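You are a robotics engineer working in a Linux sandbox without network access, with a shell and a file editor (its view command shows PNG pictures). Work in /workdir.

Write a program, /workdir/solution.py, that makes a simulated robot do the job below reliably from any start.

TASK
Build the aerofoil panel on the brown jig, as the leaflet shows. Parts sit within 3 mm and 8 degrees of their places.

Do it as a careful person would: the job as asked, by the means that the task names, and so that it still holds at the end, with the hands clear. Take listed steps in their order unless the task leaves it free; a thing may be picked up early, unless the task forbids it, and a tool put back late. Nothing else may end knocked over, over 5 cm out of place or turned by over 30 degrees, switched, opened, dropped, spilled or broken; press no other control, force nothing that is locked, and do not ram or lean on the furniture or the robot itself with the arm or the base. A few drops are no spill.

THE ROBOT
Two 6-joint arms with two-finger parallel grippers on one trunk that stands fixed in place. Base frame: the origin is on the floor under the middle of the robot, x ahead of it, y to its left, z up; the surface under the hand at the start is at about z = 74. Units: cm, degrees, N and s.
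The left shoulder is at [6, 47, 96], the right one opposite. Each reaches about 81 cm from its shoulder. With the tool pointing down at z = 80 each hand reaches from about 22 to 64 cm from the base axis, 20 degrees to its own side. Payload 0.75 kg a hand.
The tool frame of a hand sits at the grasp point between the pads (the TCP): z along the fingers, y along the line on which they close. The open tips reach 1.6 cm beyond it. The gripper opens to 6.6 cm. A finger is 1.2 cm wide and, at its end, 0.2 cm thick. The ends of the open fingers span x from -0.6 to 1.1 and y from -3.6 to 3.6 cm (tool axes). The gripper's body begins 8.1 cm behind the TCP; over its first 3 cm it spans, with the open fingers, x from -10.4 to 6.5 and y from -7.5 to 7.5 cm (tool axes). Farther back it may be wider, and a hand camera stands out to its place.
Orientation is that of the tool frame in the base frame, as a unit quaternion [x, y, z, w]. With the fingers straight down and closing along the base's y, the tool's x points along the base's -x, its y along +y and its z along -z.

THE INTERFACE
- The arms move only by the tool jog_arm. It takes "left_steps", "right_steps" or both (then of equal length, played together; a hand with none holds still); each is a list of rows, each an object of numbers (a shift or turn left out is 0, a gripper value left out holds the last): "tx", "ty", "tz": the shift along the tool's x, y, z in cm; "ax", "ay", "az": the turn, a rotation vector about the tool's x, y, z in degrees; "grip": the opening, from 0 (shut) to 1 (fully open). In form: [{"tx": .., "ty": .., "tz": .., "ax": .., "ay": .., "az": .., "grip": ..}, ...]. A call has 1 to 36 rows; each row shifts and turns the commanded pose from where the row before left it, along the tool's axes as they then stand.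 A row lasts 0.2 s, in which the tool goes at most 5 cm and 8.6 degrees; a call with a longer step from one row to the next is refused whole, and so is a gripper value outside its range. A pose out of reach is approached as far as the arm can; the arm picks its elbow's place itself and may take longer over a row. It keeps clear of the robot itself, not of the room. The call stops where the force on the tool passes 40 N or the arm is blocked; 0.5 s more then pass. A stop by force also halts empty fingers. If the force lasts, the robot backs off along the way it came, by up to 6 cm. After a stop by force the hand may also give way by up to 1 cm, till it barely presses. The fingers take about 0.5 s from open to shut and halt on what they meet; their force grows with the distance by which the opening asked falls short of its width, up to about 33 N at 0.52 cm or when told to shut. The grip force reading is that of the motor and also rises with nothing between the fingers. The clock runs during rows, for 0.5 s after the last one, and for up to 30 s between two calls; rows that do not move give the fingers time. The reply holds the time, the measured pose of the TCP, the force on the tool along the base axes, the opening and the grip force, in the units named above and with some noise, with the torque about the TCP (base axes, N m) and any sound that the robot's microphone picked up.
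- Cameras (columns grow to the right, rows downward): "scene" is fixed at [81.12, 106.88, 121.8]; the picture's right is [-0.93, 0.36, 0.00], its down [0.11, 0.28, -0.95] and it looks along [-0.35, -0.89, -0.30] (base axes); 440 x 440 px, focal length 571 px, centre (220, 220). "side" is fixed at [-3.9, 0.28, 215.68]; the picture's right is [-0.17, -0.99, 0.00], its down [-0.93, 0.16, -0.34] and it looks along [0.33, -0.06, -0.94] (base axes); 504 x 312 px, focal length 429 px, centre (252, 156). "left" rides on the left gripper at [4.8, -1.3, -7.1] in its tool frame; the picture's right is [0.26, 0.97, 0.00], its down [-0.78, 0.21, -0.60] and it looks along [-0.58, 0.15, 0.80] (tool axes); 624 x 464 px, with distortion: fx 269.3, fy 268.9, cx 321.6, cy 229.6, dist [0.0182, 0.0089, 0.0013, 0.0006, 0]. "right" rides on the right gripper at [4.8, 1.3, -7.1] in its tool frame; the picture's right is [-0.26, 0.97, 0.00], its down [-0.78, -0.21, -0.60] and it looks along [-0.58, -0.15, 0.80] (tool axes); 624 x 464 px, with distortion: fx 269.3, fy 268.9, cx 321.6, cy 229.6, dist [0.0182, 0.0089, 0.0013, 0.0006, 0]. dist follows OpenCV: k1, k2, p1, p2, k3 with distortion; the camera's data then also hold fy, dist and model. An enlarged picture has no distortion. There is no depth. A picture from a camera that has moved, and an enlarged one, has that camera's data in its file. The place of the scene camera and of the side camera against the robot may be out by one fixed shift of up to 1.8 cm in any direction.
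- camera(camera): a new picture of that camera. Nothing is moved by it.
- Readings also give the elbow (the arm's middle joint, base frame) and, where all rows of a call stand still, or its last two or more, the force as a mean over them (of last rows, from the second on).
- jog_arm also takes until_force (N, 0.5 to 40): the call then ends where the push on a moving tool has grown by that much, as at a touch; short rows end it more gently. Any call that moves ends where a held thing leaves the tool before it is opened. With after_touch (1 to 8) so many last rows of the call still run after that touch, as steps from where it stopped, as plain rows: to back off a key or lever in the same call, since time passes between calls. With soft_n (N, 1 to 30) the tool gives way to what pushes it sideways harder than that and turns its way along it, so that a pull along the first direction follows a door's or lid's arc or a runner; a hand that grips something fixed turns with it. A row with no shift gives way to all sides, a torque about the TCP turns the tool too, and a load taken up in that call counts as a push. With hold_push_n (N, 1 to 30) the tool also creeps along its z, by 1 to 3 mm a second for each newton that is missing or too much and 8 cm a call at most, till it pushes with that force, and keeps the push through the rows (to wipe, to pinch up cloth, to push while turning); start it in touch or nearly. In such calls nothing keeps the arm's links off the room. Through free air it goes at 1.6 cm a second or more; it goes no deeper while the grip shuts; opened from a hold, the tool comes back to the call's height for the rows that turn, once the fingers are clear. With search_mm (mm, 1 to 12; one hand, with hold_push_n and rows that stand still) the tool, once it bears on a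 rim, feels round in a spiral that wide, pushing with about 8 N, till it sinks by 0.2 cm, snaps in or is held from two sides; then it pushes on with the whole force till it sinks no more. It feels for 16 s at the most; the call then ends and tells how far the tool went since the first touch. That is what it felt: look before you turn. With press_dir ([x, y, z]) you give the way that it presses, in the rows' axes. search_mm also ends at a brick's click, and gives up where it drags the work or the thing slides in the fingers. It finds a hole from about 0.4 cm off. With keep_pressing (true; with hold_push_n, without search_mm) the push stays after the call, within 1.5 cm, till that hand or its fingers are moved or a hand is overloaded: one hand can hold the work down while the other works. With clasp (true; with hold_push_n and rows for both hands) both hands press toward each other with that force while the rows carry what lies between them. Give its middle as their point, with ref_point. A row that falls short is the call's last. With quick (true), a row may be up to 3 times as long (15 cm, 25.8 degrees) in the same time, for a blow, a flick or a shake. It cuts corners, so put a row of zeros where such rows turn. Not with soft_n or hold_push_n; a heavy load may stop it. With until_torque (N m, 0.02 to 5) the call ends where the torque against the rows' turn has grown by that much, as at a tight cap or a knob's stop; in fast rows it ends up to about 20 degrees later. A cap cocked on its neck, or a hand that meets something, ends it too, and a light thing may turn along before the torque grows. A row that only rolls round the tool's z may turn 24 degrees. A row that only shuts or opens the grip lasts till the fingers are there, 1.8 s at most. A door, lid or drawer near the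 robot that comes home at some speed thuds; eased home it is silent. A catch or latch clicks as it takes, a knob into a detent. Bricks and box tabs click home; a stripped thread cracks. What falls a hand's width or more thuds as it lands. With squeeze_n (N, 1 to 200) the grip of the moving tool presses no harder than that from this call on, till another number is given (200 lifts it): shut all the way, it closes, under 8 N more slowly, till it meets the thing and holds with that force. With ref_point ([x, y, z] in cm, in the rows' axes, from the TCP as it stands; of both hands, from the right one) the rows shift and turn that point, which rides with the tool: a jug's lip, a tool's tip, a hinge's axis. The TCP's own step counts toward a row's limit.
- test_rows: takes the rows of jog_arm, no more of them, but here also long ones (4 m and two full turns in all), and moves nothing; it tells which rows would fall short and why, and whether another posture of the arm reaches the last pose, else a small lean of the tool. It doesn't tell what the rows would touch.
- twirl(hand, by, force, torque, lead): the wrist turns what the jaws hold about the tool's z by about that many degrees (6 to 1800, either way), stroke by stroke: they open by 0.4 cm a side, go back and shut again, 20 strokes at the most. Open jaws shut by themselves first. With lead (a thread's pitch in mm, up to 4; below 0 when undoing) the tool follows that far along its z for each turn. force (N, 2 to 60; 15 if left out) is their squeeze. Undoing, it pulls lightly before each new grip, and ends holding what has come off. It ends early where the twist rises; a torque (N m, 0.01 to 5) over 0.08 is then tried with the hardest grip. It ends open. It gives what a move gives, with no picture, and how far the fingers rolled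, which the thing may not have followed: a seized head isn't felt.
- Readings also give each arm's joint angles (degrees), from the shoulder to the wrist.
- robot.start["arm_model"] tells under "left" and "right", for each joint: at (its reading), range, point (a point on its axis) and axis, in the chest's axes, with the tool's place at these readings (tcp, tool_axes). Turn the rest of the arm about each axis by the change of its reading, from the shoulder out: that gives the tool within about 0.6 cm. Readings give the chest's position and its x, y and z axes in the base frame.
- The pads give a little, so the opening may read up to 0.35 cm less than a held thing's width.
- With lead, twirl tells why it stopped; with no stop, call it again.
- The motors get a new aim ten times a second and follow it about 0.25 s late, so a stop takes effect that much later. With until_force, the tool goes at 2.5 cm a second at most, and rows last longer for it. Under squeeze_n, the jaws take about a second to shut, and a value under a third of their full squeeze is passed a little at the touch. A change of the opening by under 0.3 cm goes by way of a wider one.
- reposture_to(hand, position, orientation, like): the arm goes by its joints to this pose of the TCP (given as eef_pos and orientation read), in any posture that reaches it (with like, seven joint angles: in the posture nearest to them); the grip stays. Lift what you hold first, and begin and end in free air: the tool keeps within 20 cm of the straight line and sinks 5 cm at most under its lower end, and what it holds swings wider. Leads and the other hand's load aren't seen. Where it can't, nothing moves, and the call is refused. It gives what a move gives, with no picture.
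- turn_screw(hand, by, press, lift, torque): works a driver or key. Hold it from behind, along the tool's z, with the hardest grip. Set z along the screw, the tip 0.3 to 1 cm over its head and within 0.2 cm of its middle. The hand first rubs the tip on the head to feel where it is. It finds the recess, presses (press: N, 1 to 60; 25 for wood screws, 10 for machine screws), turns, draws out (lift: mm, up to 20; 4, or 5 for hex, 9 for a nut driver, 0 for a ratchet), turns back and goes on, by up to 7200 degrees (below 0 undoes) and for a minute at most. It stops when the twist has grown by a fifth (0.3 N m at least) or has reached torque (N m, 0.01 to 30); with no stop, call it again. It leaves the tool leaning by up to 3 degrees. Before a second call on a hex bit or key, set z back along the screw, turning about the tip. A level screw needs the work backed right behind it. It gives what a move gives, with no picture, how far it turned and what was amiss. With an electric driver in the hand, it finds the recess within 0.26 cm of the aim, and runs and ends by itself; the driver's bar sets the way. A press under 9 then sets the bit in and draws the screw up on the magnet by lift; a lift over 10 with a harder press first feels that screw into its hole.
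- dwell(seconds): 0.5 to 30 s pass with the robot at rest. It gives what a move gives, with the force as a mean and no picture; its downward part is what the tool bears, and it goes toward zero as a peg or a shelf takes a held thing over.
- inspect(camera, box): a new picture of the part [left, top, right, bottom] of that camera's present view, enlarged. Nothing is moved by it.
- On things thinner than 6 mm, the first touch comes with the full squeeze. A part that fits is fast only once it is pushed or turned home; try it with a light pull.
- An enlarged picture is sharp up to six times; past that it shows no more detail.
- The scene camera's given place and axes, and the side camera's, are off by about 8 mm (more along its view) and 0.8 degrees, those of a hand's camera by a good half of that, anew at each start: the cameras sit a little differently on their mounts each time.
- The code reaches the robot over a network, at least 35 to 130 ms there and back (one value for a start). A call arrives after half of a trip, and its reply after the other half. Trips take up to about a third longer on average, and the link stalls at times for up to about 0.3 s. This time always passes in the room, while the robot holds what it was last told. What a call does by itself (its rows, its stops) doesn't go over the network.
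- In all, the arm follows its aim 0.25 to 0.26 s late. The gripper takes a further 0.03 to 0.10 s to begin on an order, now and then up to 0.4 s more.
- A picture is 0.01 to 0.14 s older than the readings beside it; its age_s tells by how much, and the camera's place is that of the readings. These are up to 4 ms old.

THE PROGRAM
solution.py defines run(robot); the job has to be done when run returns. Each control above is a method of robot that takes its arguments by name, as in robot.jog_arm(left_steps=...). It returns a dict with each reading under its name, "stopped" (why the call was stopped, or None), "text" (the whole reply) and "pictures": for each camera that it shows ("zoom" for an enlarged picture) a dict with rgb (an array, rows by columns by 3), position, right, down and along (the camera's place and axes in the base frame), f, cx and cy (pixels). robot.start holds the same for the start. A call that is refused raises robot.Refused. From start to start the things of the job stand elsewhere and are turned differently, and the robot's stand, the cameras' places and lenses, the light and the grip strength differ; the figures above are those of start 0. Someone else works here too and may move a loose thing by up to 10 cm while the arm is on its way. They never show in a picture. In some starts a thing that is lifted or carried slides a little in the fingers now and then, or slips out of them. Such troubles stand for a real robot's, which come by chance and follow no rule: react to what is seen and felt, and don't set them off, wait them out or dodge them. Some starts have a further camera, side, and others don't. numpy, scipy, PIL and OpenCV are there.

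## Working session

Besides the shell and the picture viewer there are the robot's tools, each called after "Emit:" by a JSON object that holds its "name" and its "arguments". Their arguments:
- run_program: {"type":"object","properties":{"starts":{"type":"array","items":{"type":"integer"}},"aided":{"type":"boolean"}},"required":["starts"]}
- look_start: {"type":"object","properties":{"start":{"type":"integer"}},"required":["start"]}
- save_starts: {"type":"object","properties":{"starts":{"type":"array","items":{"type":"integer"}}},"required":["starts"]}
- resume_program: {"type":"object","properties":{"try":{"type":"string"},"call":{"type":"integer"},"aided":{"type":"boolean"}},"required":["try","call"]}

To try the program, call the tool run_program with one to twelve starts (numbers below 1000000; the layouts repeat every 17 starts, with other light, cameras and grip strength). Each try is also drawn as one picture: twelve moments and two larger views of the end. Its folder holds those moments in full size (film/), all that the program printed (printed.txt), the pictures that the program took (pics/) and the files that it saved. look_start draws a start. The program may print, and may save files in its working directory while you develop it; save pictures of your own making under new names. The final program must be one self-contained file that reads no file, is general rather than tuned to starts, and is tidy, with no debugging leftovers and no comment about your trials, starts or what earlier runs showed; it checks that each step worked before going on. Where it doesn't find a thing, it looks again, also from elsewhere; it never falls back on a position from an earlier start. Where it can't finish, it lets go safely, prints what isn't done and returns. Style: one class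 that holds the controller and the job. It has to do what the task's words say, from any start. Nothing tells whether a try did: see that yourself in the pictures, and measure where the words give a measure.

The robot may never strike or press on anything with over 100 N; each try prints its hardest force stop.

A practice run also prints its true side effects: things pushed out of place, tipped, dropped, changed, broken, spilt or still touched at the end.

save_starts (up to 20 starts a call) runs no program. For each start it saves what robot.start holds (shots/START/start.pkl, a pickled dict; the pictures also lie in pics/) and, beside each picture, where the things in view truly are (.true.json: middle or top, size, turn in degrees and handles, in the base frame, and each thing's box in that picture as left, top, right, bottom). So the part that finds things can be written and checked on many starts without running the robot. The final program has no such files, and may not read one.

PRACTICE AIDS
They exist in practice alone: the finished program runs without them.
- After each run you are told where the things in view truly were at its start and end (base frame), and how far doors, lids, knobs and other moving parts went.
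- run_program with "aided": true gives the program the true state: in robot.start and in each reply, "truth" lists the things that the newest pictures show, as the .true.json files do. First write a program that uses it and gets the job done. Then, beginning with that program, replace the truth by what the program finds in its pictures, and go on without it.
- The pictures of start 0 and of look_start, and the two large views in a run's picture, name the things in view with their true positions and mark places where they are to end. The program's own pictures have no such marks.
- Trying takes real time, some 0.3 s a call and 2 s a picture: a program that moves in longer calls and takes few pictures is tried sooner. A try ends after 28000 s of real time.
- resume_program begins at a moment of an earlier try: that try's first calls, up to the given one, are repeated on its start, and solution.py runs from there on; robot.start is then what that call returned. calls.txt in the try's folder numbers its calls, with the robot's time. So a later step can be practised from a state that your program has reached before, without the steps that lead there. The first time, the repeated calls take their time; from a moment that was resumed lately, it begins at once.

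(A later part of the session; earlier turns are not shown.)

```bash
cd /workdir; cat src/c_arm.py src/d_shapes.py src/d_kinds.py
```

```text
# ---------------------------------------------------------------- the arms

class Arm:
    """The geometry of one arm (waist, shoulder, elbow, forearm roll, wrist pitch, tool roll) and what is known of it."""

    USED = [0, 1, 3, 4, 5, 6]
    PLAY = np.array([0.33, 0.8, 0.35, 0.12, 0.12, 0.12])    # how far friction keeps a moving joint behind its aim

    def __init__(self, name, start):
        model = start["arm_model"][name]
        at, point, axis = (np.array(model[key])[self.USED] for key in ("at", "point", "axis"))
        self.name, self.side = name, np.sign(point[1, 1])
        self.signs = np.array([np.sign(axis[0, 2]), 1, 1] * 2)[[0, 1, 2, 3, 4, 0]]
        self.limits = np.sort(np.array(model["range"])[self.USED] * self.signs[:, None], axis=1)
        self.shoulder = point[1] + start["chest position"]
        self.upper = carry(inv(spin("z", at[0] * self.signs[0]) @ spin("y", at[1])), point[2] - point[1]) * [1, 0, 1]
        self.forearm = np.linalg.norm(point[4] - point[2])
        self.hand = np.linalg.norm(model["tcp"] - point[4])
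        self.errors = np.zeros(15)      # of the joints' zeros, the hand's seat and the shoulder's place
        self.trim = np.eye(4)           # what the last picture added to these, valid near where it was taken
        self.slack = np.zeros(6)        # where in its play each joint's aim stands
        self.sag = np.zeros(6)          # the load as last seen in free air
        self.adrift, self.parked = True, False
        self.held = self.hold = self.anchor = self.span = self.body = None
        self.update(start)
        self.aim = self.q.copy()
        self.mount = inv(self.forward(self.q)) @ View(start["pictures"][name]).camera

    def elbow(self, q):
        return shift(*self.shoulder) @ spin("z", q[..., 0]) @ spin("y", q[..., 1]) @ shift(*self.upper)

    def forward(self, q):
        """The tool's pose as the motors read it."""
        wrist = self.elbow(q) @ spin("y", q[..., 2]) @ shift(z=self.forearm)
        return wrist @ spin("z", q[..., 3]) @ spin("y", q[..., 4]) @ spin("z", q[..., 5]) @ shift(z=self.hand)

    def inverse(self, T):
        """Joint angles for poses, elbow up and wrist bent down; not a number where they are out of reach."""
        x, y, z = np.moveaxis(T[..., :3, 3] - self.hand * T[..., :3, 2] - self.shoulder, -1, 0)
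        upper, crank = np.linalg.norm(self.upper), np.arctan2(self.upper[0], self.upper[2])
        cosine = (x * x + y * y + z * z - upper ** 2 - self.forearm ** 2) / (2 * upper * self.forearm)
        bend = np.arccos(np.where(abs(cosine) < 1, cosine, np.nan))
        slope = np.arctan2(np.hypot(x, y), z) - np.arctan2(self.forearm * np.sin(bend), upper + self.forearm * np.cos(bend))
        q = np.degrees([np.arctan2(y, x), slope - crank, bend + crank])
        R = inv(spin("z", q[0]) @ spin("y", q[1] + q[2])) @ T
        wrist = np.degrees([np.arctan2(R[..., 1, 2], R[..., 0, 2]), np.arccos(np.clip(R[..., 2, 2], -1, 1)),
                            np.arctan2(R[..., 2, 1], -R[..., 2, 0])])
        return np.moveaxis(np.concatenate([q, wrist]), 0, -1)

    def update(self, reply):
        """Takes the readings, each of them rounded, together to find the joint angles."""
        read = {key[len(self.name) + 1:]: np.array(value) for key, value in reply.items() if key.startswith(self.name + "_")}
        q = read["joint angles"][self.USED] * self.signs + np.r_[np.zeros((1, 6)), np.eye(6) * 0.1]
        tool = pose(read["eef_pos"], Rotation.from_quat(read["orientation"]).as_matrix())
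        misses = np.c_[log6(inv(tool) @ self.forward(q)) / np.repeat([0.012, 0.04], 3),
                       (self.elbow(q)[:, :3, 3] - read["elbow"]) / 0.012, (q - q[0]) / 0.035]
        self.q = q[0] - 0.1 * np.linalg.lstsq((misses[1:] - misses[0]).T, misses[0], rcond=None)[0]
        self.width, self.force = float(read["grip_width"]), read["force"]

    def calibrated(self, q, errors):
        return pose(errors[..., 12:]) @ self.forward(q + errors[..., :6]) @ exp6(errors[..., 6:12])

    def tool(self, q=None):
        """Where the fingers truly are at these joint readings."""
        return self.trim @ self.calibrated(self.q if q is None else q, self.errors)

    def joints(self, tool):
        """The joint readings at which the fingers truly are at this pose."""
        return self.inverse(pose(-self.errors[12:]) @ inv(self.trim) @ tool @ inv(exp6(self.errors[6:12]))) - self.errors[:6]

    def room(self, q):
        """By how many degrees a posture stays inside the joints' ranges, short of a straight elbow or wrist."""
        low, high = self.limits[:, 0].copy(), self.limits[:, 1].copy()
        low[2:5], high[3] = (28, -115, 10), 115
        return np.nan_to_num(np.minimum(q - low, high - q).min(-1), nan=-99.0)

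    def droop(self, q):
        """How far the aim has to stand off each joint for it to bear the arm's weight."""
        heights = (self.forward(q + np.r_[np.zeros((1, 6)), np.eye(6)]) @ shift(z=-10))[:, 2, 3]
        return (heights[1:] - heights[0]) * [0, 1.38, 0.93, 5.7, 4, 0]

    def load(self):
        """How far the aim stands off each joint beyond what weight and friction account for."""
        return self.aim - self.slack - self.droop(self.q) - self.q

    def strain(self):
        """How far under the hand its aim lies because it bears on something."""
        return self.forward(self.q)[2, 3] - self.forward(self.q + self.load() - self.sag)[2, 3]

    def grips(self, width):
        return max(width - 0.55, 0.4 * width) < self.width < width + 0.4

    def spine(self, q):
        """Points along the forearm (eight) and on to the hand's body."""
        elbow, tool = self.elbow(q)[..., :3, 3], self.forward(q)
        wrist, body = (tool[..., :3, 3] - back * tool[..., :3, 2] for back in (self.hand, 10))
        return np.moveaxis(np.concatenate([np.linspace(elbow, wrist, 8), np.linspace(wrist, body, 4)[1:]]), 0, -2)


def elbow_room(one, q_one, other, q_other):
    """The room between the forearm of either arm and the other arm."""
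    distances = np.linalg.norm(one.spine(q_one)[..., None, :] - other.spine(q_other)[..., None, :, :], axis=-1)
    distances[..., 8:, 8:] = np.inf
    return distances.min((-1, -2)) - 11


# ---------------------------------------------------------------- the things (x along the chord, y along the span)

TABLE = 74.0
BOARD = 1.85                                  # the jig's thickness; its origin is the middle of its top
STATIONS = np.array([-16.2, -11.5, -6.9, -2.3, 2.3, 6.9, 11.5, 16.2])
TABS = (-5.4, 5.2)


def fingers(width):
    """The ends of the two fingers in the tool's frame; the picture shows only their outline."""
    shape = Shape()
    for s in (-1, 1):
        shape.loft(rectangle((-0.26, 0.74), (s * width / 2, s * (width / 2 + 0.18)), 1.62),
                   rectangle((-1.73, 1.58), (s * (width / 2 + 0.41), s * (width / 2 + 1.97)), -2.5), rims=(True, False))
    shape.sharp[:] = False
    return shape


def finger_screens(width):
    shape = Shape()
    for s in (-1, 1):
        shape.loft(rectangle((-0.3, 0.8), (s * (width / 2 - 0.02), s * (width / 2 + 0.24)), 1.68),
                   rectangle((-3.7, 2.8), (s * (width / 2 + 0.83), s * (width / 2 + 3.9)), -7.0), solid=False)
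        shape.box((-1, 3.05), (s * (width / 2 + 0.88), s * (width / 2 + 2.5)), (-7, -5.1), solid=False)
    return shape.triangles


def opened(width, by=1.4):
    return np.round(np.minimum(width + by, 6.6), 1)


@lru_cache(None)
def gripper(width):
    """The hand as solids. All but the ends of the fingers are grown by the room that they need."""
    shape = Shape()
    shape.triangles = finger_screens(width)
    for s in (-1, 1):
        rings = [rectangle(x, (s * (width / 2 + inner), s * (width / 2 + outer)), z) for z, x, inner, outer in
                 ((1.62, (-0.26, 0.74), 0, 0.18), (-2.5, (-1.8, 1.65), 0.3, 2.0), (-8, (-4.0, 3.2), 0.3, 4.0))]
        shape.add_solid(rings[0] + rings[1]).add_solid(rings[1] + rings[2])
    for x, y, z in ((span(0, 3.1), span(0, 8.3), (-11.6, -7.0)), ((2.5, 7.2), span(0, 3.0), (-11, -5.8)),
                    ((-11.6, -3), span(0, 3.2), (-15.4, -8.9)), (span(0, 3.9), span(0, 3.9), (-25, -11))):
        shape.add_solid(rectangle(x, y, z[0]) + rectangle(x, y, z[1]))
    return shape


def jig():
    shape = Shape().box(span(0, 9.47), span(0, 18.96), (-BOARD, 0), True, caps=(False, False))
    for y in STATIONS:
        half = 0.34 if abs(y) > 16 else 0.24
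        for x in TABS:
            shape.loft(rectangle(span(x, 0.75), span(y, half), -0.19), rectangle(span(x, 0.84), span(y, half + 0.09), 0),
                       caps=(False, False), rims=("foot", True), hollow=True, seams=False)
    shape.prism([(-8.5, 0), (-7.53, 0), (-8.11, 0.38), (-8.58, 0.38)], span(0, 16.5))
    for x in (-2.2, 1.8):
        shape.box(span(x, 0.15), span(0, 1.2), (0, 0.46), True)
    for end in (-1, 1):
        for s in (-1, 1):
            shape.loft(rectangle((-3.28 + s * 0.425, -3.28 + s), (end * 16.68, end * 18.3), 0),
                       rectangle((-3.28 + s * 0.6, -3.28 + s), (end * 16.68, end * 18.3), 0.71), rims=("foot", True))
        shape.loft(rectangle(span(-3.28, 0.44), (end * 17.65, end * 18.4), 0),
                   rectangle(span(-3.28, 0.44), (end * 17.8, end * 18.4), 0.71), rims=("foot", True))
    return shape


NOSE = [(-3.87, 2.59), (-4.77, 2.55), (-5.9, 2.37), (-6.87, 2.08), (-7.49, 1.83), (-8.07, 1.4), (-8.27, 0.93), (-8.07, 0.52),
        (-7.49, 0.16), (-6.75, 0)]


def rib(half, holes):
    def tab(x):
        return [(x - 0.71, 0), (x - 0.71, -0.95), (x - 0.56, -1.1), (x + 0.56, -1.1), (x + 0.71, -0.95), (x + 0.71, 0)]

    profile = (NOSE + tab(TABS[0]) + [(-3.87, 0), (-3.72, 0.15), (-3.72, 0.8), (-2.86, 0.8), (-2.86, 0.15), (-2.71, 0)] + tab(TABS[1])
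               + [(8.73, 0), (8.73, 0.28), (6.2, 1.02), (3.51, 1.7), (3.36, 1.56), (3.36, 0.98), (2.5, 0.98), (2.5, 1.8), (2.35, 1.96),
                  (0.7, 2.24), (-1.0, 2.46), (-2.71, 2.58), (-2.86, 2.43), (-2.86, 1.8), (-3.72, 1.8), (-3.72, 2.44)])
    shape = Shape().prism(profile, span(0, half), solid=False)
    for ring in ([p for p in profile if p[1] >= 0], tab(TABS[0]), tab(TABS[1])):
        shape.add_solid([(x, y, z) for x, z in ring for y in span(0, half)])
    ring = circle(0, 0, 1, 14)
    for x, z, radius, length in holes:
        shape.prism(ring * radius + [x, z] + np.sign(ring[:, :1]) * [length, 0], span(0, half), caps=(False, False), hollow=True, seams=False)
    return shape


def nose_block():
    """Its origin lies 6 cm before the jig's."""
    profile = [(2.08, 0), (2.23, 0.15), (2.23, 2.59)] + [(x + 6, z) for x, z in NOSE[1:]]
    return Shape().prism([(x, max(z, 0.12)) for x, z in profile], span(0, 2.05)).add_solid(rectangle((-0.8, 2.1), span(0, 1.9), 0) + [(0, 0, 1)])


def pitot():
    shape = nose_block().loft(rectangle((-0.46, 1.25), span(0, 0.29), 2.3), rectangle((-0.46, 1.25), span(0, 0.29), 4.58), rims=(False, True))
    ring = circle(0, 4.3, 0.15, 12)
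    return shape.loft([(-3.45, *p) for p in ring], [(-0.46, *p) for p in ring], rims=(False, False))


def tray():
    shape = Shape().box(span(0, 1.69), span(0, 2.04), (0.25, 1.55), caps=(False, False))
    shape.add_solid(rectangle(span(0, 1.55), span(0, 1.9), 0) + [(0, 0, 1)])
    shape.loft(rectangle(span(0, 0.63), span(0, 1.19), 1.39), rectangle(span(0, 0.77), span(0, 1.33), 1.55), caps=(False, False), hollow=True)
    return shape.loft(rectangle(span(0, 0.77), span(0, 1.33), 1.549), rectangle(span(0, 1.69), span(0, 2.04), 1.55),
                      caps=(False, False), rims=(False, False), seams=False, solid=False)


def servo():
    shape = Shape().box(span(0, 0.595), span(0, 1.15), (0, 2.28)).box(span(0, 0.595), span(0, 1.59), (1.58, 1.79))
    ring = circle(0, 0.56, 0.575)
    return shape.loft(level(ring, 2.28), level(ring, 2.66), rims=("foot", True)).loft(level(ring, 2.86), level(ring, 3.03))


def spar():
    return Shape().box(span(0, 0.4), span(0, 17.6), span(0, 0.4))


def tube():
    return Shape().prism(circle(0, 0, 0.4, 24), span(0, 17.6))


def rack():
    """Its origin is the middle of its top."""
    return Shape().box(span(0, 7.0), span(0, 10.4), (-1.6, 0), True)


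def stand():
    """The two bars that the spars lie on, with their pegs. Its origin is the middle between their tops."""
    shape = Shape()
    for y in (-11, 11):
        shape.box(span(0, 4.4), span(y, 0.8), (-1.2, 0), True)
        for x in (-3.65, -2.35, -0.65, 0.65, 2.35, 3.65):
            shape.box(span(x, 0.14), span(y, 0.8), (0, 0.6), True)
    return shape


def leaflet():
    """Its origin is the middle of its front foot; only its front shows edges."""
    front = np.array([(0, -21, 0.45), (0, 21, 0.45), (14.7, 21, 26.1), (14.7, -21, 26.1)])
    shape = Shape().loft(front, front + [0.15, 0, -0.1], solid=False)
    return shape.add_solid([(x, y, z) for x, z in ((-0.1, 0), (-0.1, 0.5), (14.7, 26.3), (30, 0)) for y in (-21, 21)])


def trunk():
    """The slab that the arms stand on, in the base frame."""
    return Shape().add_solid([(x, y, z) for x in (-20, 17.5) for y in (-70, 70) for z in (60, 84)])


def room():
    """The table and the wall at its right end, in the jig's frame."""
    shape = Shape().add_solid([(x, y, z) for x in (-26, 44) for y in (-56, 130) for z in (-9, -BOARD)])
    return shape.add_solid([(x, y, z) for x in (-90, 44) for y in (-70, -55.3) for z in (-9, 70)])


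def jaws(width, floor, frames=np.eye(4), xs=(0,), leans=(0,), cost=0.0):
    """Grasps that close along a frame's y and reach down to its z = floor: the tool's pose, the width and a cost."""
    x, lean, flip = grid(xs, leans, (0, 180))
    tools = shift(x, 0, floor + 0.5 * abs(np.sin(np.radians(lean)))) @ pointing(0, lean) @ spin("z", flip) @ shift(-0.24, 0, -1.62)
    return [(frame @ tool, width, cost + abs(slant) / 45) for frame in frames.reshape(-1, 4, 4) for tool, slant in zip(tools, lean)]


def all_round(axis, width, middle, depth=0.3):
    """Grasps from every side that close along an axis of a part."""
    frame = {"x": spin("z", 90), "y": np.eye(4), "z": spin("x", 90)}[axis]
    return jaws(width, -depth, pose(middle) @ frame @ spin("y", np.arange(0, 360, 30)), cost=3)


class Kind:
    """A kind of part: its form, its colour by warmth (red over blue), redness (over green) and brightness, and its grasps."""

    def __init__(self, name, shape, colour, grasps, turns=(), squeeze=200, drops=(0,), white=None):
        self.name, self.shape, self.colour, self.squeeze = name, shape, colour, squeeze
        self.turns = np.array([np.eye(4), *turns])       # those that leave it looking the same
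        self.drops = np.array(drops)                     # the heights from which it slides home by itself
        self.white = white                               # points on a white piece of it
        self.long = np.ptp(shape.cloud[:, 1]) > 30
        self.rests = shape.rests()
        self.grasps = [grasp for grasp in grasps if shape.clearance(gripper(round(grasp[1] + 0.2, 1)), grasp[0][None], 0.1)[0] > 0]


def kinds():
    ends, across, leans = (np.eye(4), spin("z", 180)), spin("z", 90), np.arange(-45, 46, 15)

    def bar_grasps(floor):
        return [grasp for y in np.arange(-3, 4) * 4.6 for grasp in jaws(0.8, floor, across, [y], leans, abs(y) / 3)]

    def rib_grasps(width):
        upright = [grasp for x, floor, cost in ((-6.8, 0.8, 5), (-4.5, 1.1, 3), (-2.1, 1.1, 1), (-0.1, 1.1, 0), (1.9, 0.7, 1), (4.6, 0.3, 3),
                                                (6.6, 0.15, 5)) for grasp in jaws(width, floor, xs=[x], leans=leans, cost=cost)]
        return (upright + jaws(width, -1.2, spin("y", 180), (-1.9, 2.1), (-45, 0, 45), 3)
                + jaws(2.5, 0.03 - width / 2, shift(-1, 0, 1.25) @ spin("x", np.array([90, -90])), leans=(-20, 0, 20), cost=3))

    def nose_grasps():
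        return all_round("y", 4.1, (0.4, 0, 1.3)) + all_round("x", 4.5, (0, 0, 1.0), 0.4) + all_round("z", 2.55, (1.2, 0, 1.28))

    return {kind.name: kind for kind in (
        Kind("spruce spar", spar(), lambda warm, red, bright: (warm > 0.32) & (red < 0.4), bar_grasps(-0.28),
             [end @ spin("y", roll) for end in ends for roll in (0, 90, 180, 270)][1:]),
        Kind("carbon tube", tube(), lambda warm, red, bright: (bright < -0.4) & (abs(warm) < 0.25), bar_grasps(-0.35),
             [end @ spin("y", roll) for end in ends for roll in (0, -30, -15, 15, 30)][1:]),
        Kind("plywood rib", rib(0.2, [(-5.89, 1.16, 0.58, 0), (-0.23, 1.13, 0.51, 1.22)]),
             lambda warm, red, bright: (warm > 0.15) & (warm < 0.46), rib_grasps(0.4)),
        Kind("end rib", rib(0.3, [(-0.3, 1.55, 0.25, 0)]), lambda warm, red, bright: (warm < -0.15) & (bright < -0.6), rib_grasps(0.6)),
        Kind("foam block", nose_block(), lambda warm, red, bright: (warm < -0.12) & (warm > -0.45) & (red < 0.48 * warm),
             jaws(4.1, 1.65, xs=[1.1], leans=leans) + nose_grasps(), squeeze=8, drops=(1.05,)),
        Kind("tray", tray(), lambda warm, red, bright: (bright > 0.11) & (abs(warm - 0.05) < 0.14),
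             jaws(3.38, 0.6, across, (-0.8, 0, 0.8), np.arange(-30, 31, 10)) + jaws(4.08, 0.8, leans=leans, cost=1)
             + all_round("x", 3.38, (0, 0, 0.8)) + all_round("y", 4.08, (0, 0, 0.8))
             + all_round("z", 1.55, (1.15, 0, 0.78)) + all_round("z", 1.55, (-1.15, 0, 0.78)), ends[1:], drops=(0, 1.75)),
        Kind("servo", servo(), lambda warm, red, bright: (warm < -0.42) & (bright > -1.05),
             jaws(1.19, 1.65, across, leans=leans) + jaws(2.3, 1.85, leans=leans, cost=1.5)
             + all_round("x", 1.19, (0, 0, 1.1), 0.2) + all_round("y", 2.3, (0, 0, 0.8), 0.2), drops=(0, 0.4),
             white=level(circle(0, 0.56, 0.35, 8), 2.95)),
        Kind("pitot block", pitot(), lambda warm, red, bright: (warm > 0.8) & (red > 0.42),
             jaws(0.58, 3.0, xs=[0.4], leans=leans) + all_round("y", 0.58, (0.4, 0, 3.7), 0.2) + nose_grasps()))}


class Thing:
    """Something in the room. A part has a kind, and a seat once it lies where it belongs."""

    def __init__(self, shape, place=None, kind=None):
        self.shape, self.place, self.kind = shape, place, kind
        self.seat, self.merit = None, 0.0


class Seat:
    """Where a part belongs on the jig, and how deep it goes in between its neighbours."""

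    def __init__(self, name, place, depth):
        self.name, self.place, self.depth = name, place, depth


def leaflet_steps():
    bays = (STATIONS[1:] + STATIONS[:-1]) / 2 + [0.05, 0, 0, 0, 0, 0, -0.05]
    return ([Seat("spruce spar", shift(-3.28, 0, 0.4), 0.7)]
            + [Seat("end rib" if abs(y) > 16 else "plywood rib", shift(y=y), 1.1) for y in STATIONS]
            + [Seat("foam block", shift(-6, y), 2.6) for y in np.delete(bays, 3)]
            + [Seat("tray", shift(-0.2), 2.5), Seat("servo", shift(-0.2), 1.55), Seat("spruce spar", shift(-3.29, 0, 2.2), 0.8),
               Seat("carbon tube", shift(2.93, 0, 1.38), 1.0), Seat("pitot block", shift(-6), 2.6)])
```

```bash
cd /workdir; cat src/e_core.py
```

```text
class Failed(Exception):
    """A step did not work."""


class PanelBuilder:
    RELAY = 12      # what a change of hands costs in a plan

    def __init__(self, robot):
        self.robot = robot
        self.right, self.left = self.arms = Arm("right", robot.start), Arm("left", robot.start)
        self.jig, self.board, self.fittings = Thing(jig()), Shape(), Shape()
        self.board.add_solid(self.jig.shape.solids[0][0])
        self.fittings.solids = self.jig.shape.solids[1:]
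        self.room, self.trunk, self.leaflet = Thing(room()), Thing(trunk(), np.eye(4)), Thing(leaflet())
        self.rack, self.stand = Thing(rack()), Thing(stand())
        for arm in self.arms:
            arm.body = Thing(gripper(6.6), arm.tool())
        self.things = [self.jig, self.room, self.trunk, self.leaflet, self.rack, self.stand, self.right.body, self.left.body]
        self.kinds, self.steps, self.known_pairs = kinds(), leaflet_steps(), {}
        self.hints = []         # kinds of parts, each with a spot that is worth a closer look
        self.failures = 0       # in the present step
        self.reference = self.jig.shape
        self.random = np.random.default_rng(0)
        per_arm = [2.0] * 6 + [0.12] * 3 + [0.4] * 3 + [0.1] * 3
        self.covariance = np.diag(np.array(per_arm * 2 + [5.0, 5.0, 5.0]) ** 2)

    # ------------------------------------------------------------ calls

    def call(self, name, **arguments):
        try:
            reply = getattr(self.robot, name)(**arguments)
        except self.robot.Refused as refusal:
            raise Failed(f"a call was refused: {refusal}")
        for arm in self.arms:
            arm.update(reply)
        self.move_hands()
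        return reply

    def move_hands(self):
        """Brings the places of the hands, and of what they hold, up to date."""
        for arm in self.arms:
            arm.body.shape, arm.body.place = gripper(opened(arm.width, 0)), arm.tool()
            if arm.held:
                arm.held.place = arm.tool() @ arm.hold

    def holder(self, thing):
        return next((arm for arm in self.arms if arm.held is thing), None)

    def other(self, arm):
        return self.arms[1 - self.arms.index(arm)]

    def drive(self, arm, aims, rest=0, width=None, **options):
        """Leads an arm's aim through joint postures, a row for each, and rests for some rows."""
        tools = arm.forward(np.r_[[arm.aim], np.reshape(aims, (-1, 6)), np.zeros((0, 6))])
        steps = np.r_[log6(inv(tools[:-1]) @ tools[1:]) if len(aims) else np.zeros((0, 6)), np.zeros((rest, 6))]
        rows = [dict(zip(("tx", "ty", "tz", "ax", "ay", "az"), map(float, step))) for step in steps]
        if width is not None:
            rows[0]["grip"] = float(np.clip(width / 6.6, 0, 1))
        for first in range(0, len(rows), 36):
            reply = self.call("jog_arm", **{arm.name + "_steps": rows[first:first + 36]}, **options)
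            if reply["stopped"] or "out of reach" in reply["text"]:
                arm.aim, arm.slack, arm.adrift, arm.parked = arm.q + arm.droop(arm.q), np.zeros(6), True, False
                raise Failed(f"the {arm.name} arm did not finish a move: {reply['stopped'] or 'out of reach'}")
        for aim in aims:
            arm.aim, arm.slack, arm.parked = aim, np.clip(arm.slack + aim - arm.aim, -Arm.PLAY, Arm.PLAY), False

    def pin(self, arm):
        """Rows only shift the aim; where it is in doubt, this sets it outright, a little above the hand."""
        arm.aim, arm.slack = arm.q + arm.droop(arm.q) - [0, 1.5, 0, 0, 0, 0], -Arm.PLAY * [0, 1, 0, 0, 0, 0]
        tool = arm.forward(arm.aim)
        self.call("reposture_to", hand=arm.name, position=tool[:3, 3].tolist(), like=np.insert(arm.aim * arm.signs, 2, 0).tolist(),
                  orientation=Rotation.from_matrix(tool[:3, :3]).as_quat().tolist())
        arm.adrift = False

    @staticmethod
    def spaced(arm, corners, step=3.0, turn=6.0):
        """Postures along straight lines in the joints, close enough together to be rows."""
        path = []
        for a, b in zip(corners[:-1], corners[1:]):
            tools = arm.forward(np.linspace(a, b, 11))
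            distance, angle = apart(tools[:-1], tools[1:])
            count = int(np.ceil(max(10 * distance.max() / step, 10 * angle.max() / turn, abs(b - a).max() / 8, 1e-3)))
            path.extend(np.linspace(a, b, count + 1)[1:])

    def follow(self, arm, postures, load, **options):
        """Takes the joints through postures, each aimed ahead by what its weight, a load and its friction swallow."""
        slack, last, aims = arm.slack, arm.q, []
        for q in postures:
            slack = np.where(abs(q - last) > 0.04, Arm.PLAY * np.sign(q - last), slack)
            aims.append(q + arm.droop(q) + load + slack)
            last = np.where(abs(q - last) > 0.04, q, last)
        self.drive(arm, self.spaced(arm, [arm.aim] + aims, 4.5, 8), **options)

    def clearance(self, shape, places, skip=(), far=1.5):
        """How near a shape comes to the things at each of its places, up to far."""
        return np.min([np.full(len(places), far)] + [thing.shape.clearance(shape, inv(thing.place) @ places, far)
                                                     for thing in self.things if thing not in skip and thing.place is not None], 0)

    def free_room(self, arm, tools, width=None):
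        """The clearance of a hand and of what it holds."""
        skip = (arm.held, arm.body)
        room = self.clearance(gripper(opened(arm.width if width is None else width, 0)), tools, skip)
        other = self.other(arm)
        room = np.fmin(room, elbow_room(arm, arm.joints(tools), other, other.q))
        return room if arm.held is None else np.minimum(room, self.clearance(arm.held.shape, tools @ arm.hold, skip))

    def travel(self, arm, goal, rest=2, width=None):
        """Takes a hand to a pose through free air: straight, over a hump, or drawn in on the way."""
        if arm.adrift:
            self.pin(arm)
        arm.trim = np.eye(4)
        a, b = arm.q, arm.joints(goal)
        if arm.room(b) < -2:
            raise Failed(f"a pose is out of the {arm.name} arm's reach")
        ways = [[a, b]] + [[a, a + (b - a) * 0.1 - [0, hump, 0, 0, 0, 0], b - (b - a) * 0.1 - [0, hump, 0, 0, 0, 0], b] for hump in (6, 14)]
        ways.append([a] + [np.array([q[0], -5, 100, 0, 80, q[5]]) for q in (a, b)] + [b])
        wide = max(arm.width, width or 0)
        need = min(1.2, self.free_room(arm, arm.tool(np.array([a, b])), wide).min() - 0.15)
        for way in ways:
            if self.free_room(arm, arm.tool(self.spaced(arm, way, 1.5, 4)), wide).min() >= need:
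                self.follow(arm, self.spaced(arm, way), 0, rest=rest, width=width)
                arm.sag = arm.load()
                return
        raise Failed(f"the {arm.name} arm has no free way")

    def grip(self, arm, width):
        self.drive(arm, [], 1, width)

    # ------------------------------------------------------------ looking

    def look(self, arm):
        view = View(self.robot.camera(camera=arm.name)["pictures"][arm.name])
        view.arm, view.q, view.camera = arm, arm.q.copy(), arm.tool() @ arm.mount
        view.fingers, view.free = carry(inv(arm.mount), arm.body.shape.triangles), view.valid.copy()
        for triangle in view.pixel(view.fingers):
            cv2.fillConvexPoly(view.free, np.clip(triangle, -3000, 3000).astype(np.int32), 0)
        return view

    def screens(self, view, but=None):
        """The triangles of all things but one, in a camera's frame."""
        return np.concatenate([view.fingers] + [carry(inv(view.camera) @ thing.place, thing.shape.triangles) for thing in self.things
                                                if thing not in (but, view.arm.body) and thing.place is not None])

    def seat_camera(self, arm, view):
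        """Finds the camera's true place on the hand from the outline of the open fingers."""
        shape, expected, nothing = fingers(arm.width), inv(arm.mount), np.zeros((0, 3, 3))
        across = np.arange(-1.4, 1.41, 0.07)
        places = expected @ shift(*grid(across, across, np.arange(-1.6, 1.61, 0.2)))
        start = places[view.scores(view.edges(shape, expected, nothing, 6), places, 2).argmax()]
        fit = view.fit(shape, expected, doubt(0.5, 0.3), nothing, (5, 3, 2), start)
        if fit.share > 0.6:
            arm.mount = inv(fit.place)
        return fit.share > 0.6

    def calibrate(self, view, start=None):
        """Finds the jig in a picture and learns from it how the arm differs from its readings."""
        arm, first = view.arm, 15 * self.arms.index(view.arm)
        nudges = np.r_[np.zeros((1, 18)), np.eye(18) * 0.01]
        cameras = arm.calibrated(view.q, arm.errors + nudges[:, :15]) @ arm.mount
        places = inv(cameras) @ self.jig.place @ shift(nudges[:, 15], nudges[:, 16]) @ spin("z", nudges[:, 17])
        expected, J = places[0], np.zeros((6, 33))
        J[:, np.r_[first:first + 15, 30:33]] = log6(inv(expected) @ places[1:]).T / 0.01
        A = adjoint(inv(expected))
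        spread = J @ self.covariance @ J.T + A @ doubt(0.04, 0.08) @ A.T
        place, left_over, share, _, count = view.fit(self.reference, expected, spread, self.screens(view, self.jig), (5, 3, 2), start)
        view.share = share, count, log6(inv(place @ inv(expected)))
        if share < 0.45 or count < 40:
            return False
        gain = self.covariance @ J.T @ np.linalg.inv(spread)
        change = gain @ log6(inv(expected) @ place)
        self.covariance = self.covariance - gain @ (spread - left_over) @ gain.T
        for k, each in enumerate(self.arms):
            each.errors = each.errors + change[15 * k:15 * k + 15]
        self.jig.place = self.jig.place @ shift(*change[30:32]) @ spin("z", change[32])
        view.camera = self.jig.place @ inv(place)
        arm.trim = view.camera @ inv(arm.calibrated(view.q, arm.errors) @ arm.mount)
        self.move_hands()
        return True

    def from_above(self, view, z, x=(20, 85), y=(-70, 50), step=0.1):
        """The picture laid out on a level plane: colours, which cells the camera sees, and their places."""
        cells = np.stack(np.meshgrid(np.arange(*x, step), np.arange(*y, step), [z], indexing="ij"), -1)[:, :, 0]
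        seen = carry(inv(view.camera), cells)
        pixels = view.pixel(seen)
        return np.log(view.sample(view.tone, pixels)), (view.sample(view.free, pixels) > 0) & view.inside(pixels) & (seen[..., 2] > 2), cells

    def find_jig(self, view):
        """The brown board's rough place in the room, and the jig's place in the camera's frame if its slots show."""
        colour, seen, cells = self.from_above(view, TABLE + BOARD)
        red, green, blue = np.moveaxis(colour - colour.mean(2, keepdims=True), 2, 0)
        brown = (seen & (red - blue > 0.35) & (red - green < 0.5) & (red - green > 0.05)).astype(np.uint8)
        brown = cv2.morphologyEx(brown, cv2.MORPH_CLOSE, np.ones((9, 9), np.uint8))
        brown = cv2.morphologyEx(brown, cv2.MORPH_OPEN, np.ones((35, 35), np.uint8))
        outlines = cv2.findContours(brown, cv2.RETR_EXTERNAL, cv2.CHAIN_APPROX_SIMPLE)[0]
        if not outlines:
            return None, None
        outline = max(outlines, key=cv2.contourArea)
        corners = cells[0, 0, :2] + 0.1 * cv2.boxPoints(cv2.minAreaRect(outline))[:, ::-1]
        short = min(corners[1] - corners[0], corners[2] - corners[1], key=np.linalg.norm)
        rough = shift(*corners.mean(0), TABLE + BOARD) @ spin("z", wrap(2 * np.degrees(np.arctan2(short[1], short[0]))) / 2)
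        board = cv2.erode(cv2.fillConvexPoly(0 * brown, cv2.convexHull(outline), 1), np.ones((15, 15), np.uint8))
        dark = cv2.morphologyEx(colour[..., 0], cv2.MORPH_BLACKHAT, np.ones((15, 15), np.uint8)) > 0.35
        _, _, stats, middles = cv2.connectedComponentsWithStats((dark & seen).astype(np.uint8) & board)
        spots = np.array([(*(cells[0, 0, :2] + 0.1 * middle[::-1]), TABLE + BOARD)
                          for middle, stat in zip(middles[1:], stats[1:]) if 25 < stat[4] < 200]).reshape(-1, 3)
        slots = np.array([(x, y, 0) for x in TABS for y in STATIONS])
        if len(spots) < 10 or cv2.contourArea(outline) < 55000:
            return rough, None
        nearest = np.linalg.norm(carry(rough, slots)[:, None] - spots, axis=2).argmin(1)
        flat = (view.project(spots[nearest]) - view.centre) / view.f
        agree = cv2.findHomography(slots[:, :2], flat, cv2.RANSAC, 2.5 / view.f)[1].ravel() > 0
        if agree.sum() < 10:
            return rough, None
        guess = inv(view.camera) @ rough
        _, turn, move = cv2.solvePnP(slots[agree], flat[agree], np.eye(3), None, cv2.Rodrigues(guess[:3, :3])[0],
                                     guess[:3, 3:].copy(), True)
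        return rough, pose(move.ravel(), cv2.Rodrigues(turn)[0])

    def viewpoint(self, arm, target, distance, yaw=0, lean=0, toward=None):
        """A free pose, as near to the wanted one as can be, from which the camera sees a point past the fingers."""
        outward = np.degrees(np.arctan2(*(target - arm.shoulder)[1::-1]))
        toward = outward if toward is None else toward
        turns, leans, towards = grid(np.arange(-180, 180, 20), np.arange(0, 56, 5), [toward, outward])
        costs = abs(turns) / 4 + abs(leans - lean) + 15 * (towards != toward)
        ahead = arm.mount[:3, 3] * [1, 0, 1] + distance * unit([-0.2, 0, 1])
        poses = pose(target) @ leaning(yaw + turns, leans, towards) @ pose(-ahead)
        good = np.nonzero(arm.room(arm.joints(poses)) > 4)[0]
        for some in np.array_split(good[np.argsort(costs[good])], 12):
            free = some[self.free_room(arm, poses[some], 6.6) > 1.4] if len(some) else some
            if len(free):
                return poses[free[0]]
        raise Failed(f"the {arm.name} arm has no view of a place")

    def park(self, arm):
        if not arm.parked:
            self.travel(arm, shift(30, 42 * arm.side, 104) @ pointing(), 0)
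            arm.parked = True

    def get_bearings(self):
        """Finds the jig and calibrates both arms on it."""
        for arm in self.arms:
            self.seat_camera(arm, View(self.robot.start["pictures"][arm.name]))
        self.park(self.left)
        for arm in self.arms:
            spots = [np.array([x, y, TABLE]) for y in (-5, -25, 15) for x in (52, 40, 64)]
            middle = None if self.jig.place is None else self.jig.place[:3, 3]
            for _ in range(12):
                self.travel(arm, self.viewpoint(arm, spots.pop(0) if middle is None else middle, 38))
                view = self.look(arm)
                rough, start = self.find_jig(view)
                if start is not None:
                    self.jig.place = rough if self.jig.place is None else self.jig.place
                    if self.calibrate(view, start):
                        break
                middle = None if rough is None else rough[:3, 3] + self.random.normal(size=3) * [2, 2, 0]
            else:
                raise Failed("the jig was not found")
            self.furnish()
            for y, distance, yaw, lean, toward in ((6, 26, 0, 0, 0), (12, 19, 0, 0, 0), (8, 20, 0, 25, 0), (8, 20, 40, 0, 40),
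                                                   (4, 20, 80, 25, 90), (4, 20, 130, 20, 40), (8, 19, 180, 35, 0)):
                target = carry(self.jig.place, (0, y * arm.side, 0))
                self.travel(arm, self.viewpoint(arm, target, distance, -arm.side * yaw, lean, -arm.side * toward))
                self.calibrate(self.look(arm))
            self.park(arm)
        along = self.covariance[:, 30:]
        self.covariance = self.covariance - along @ np.linalg.solve(along[30:], along.T)
        self.furnish()

    def furnish(self):
        """Sets the room, the stand and, till it has been looked at, the leaflet by the jig."""
        self.stand.place = self.jig.place @ shift(-17.1, 0, 1.2 - BOARD)
        self.room.place, self.leaflet.place = self.jig.place, self.jig.place @ shift(12, 0, -BOARD)
```

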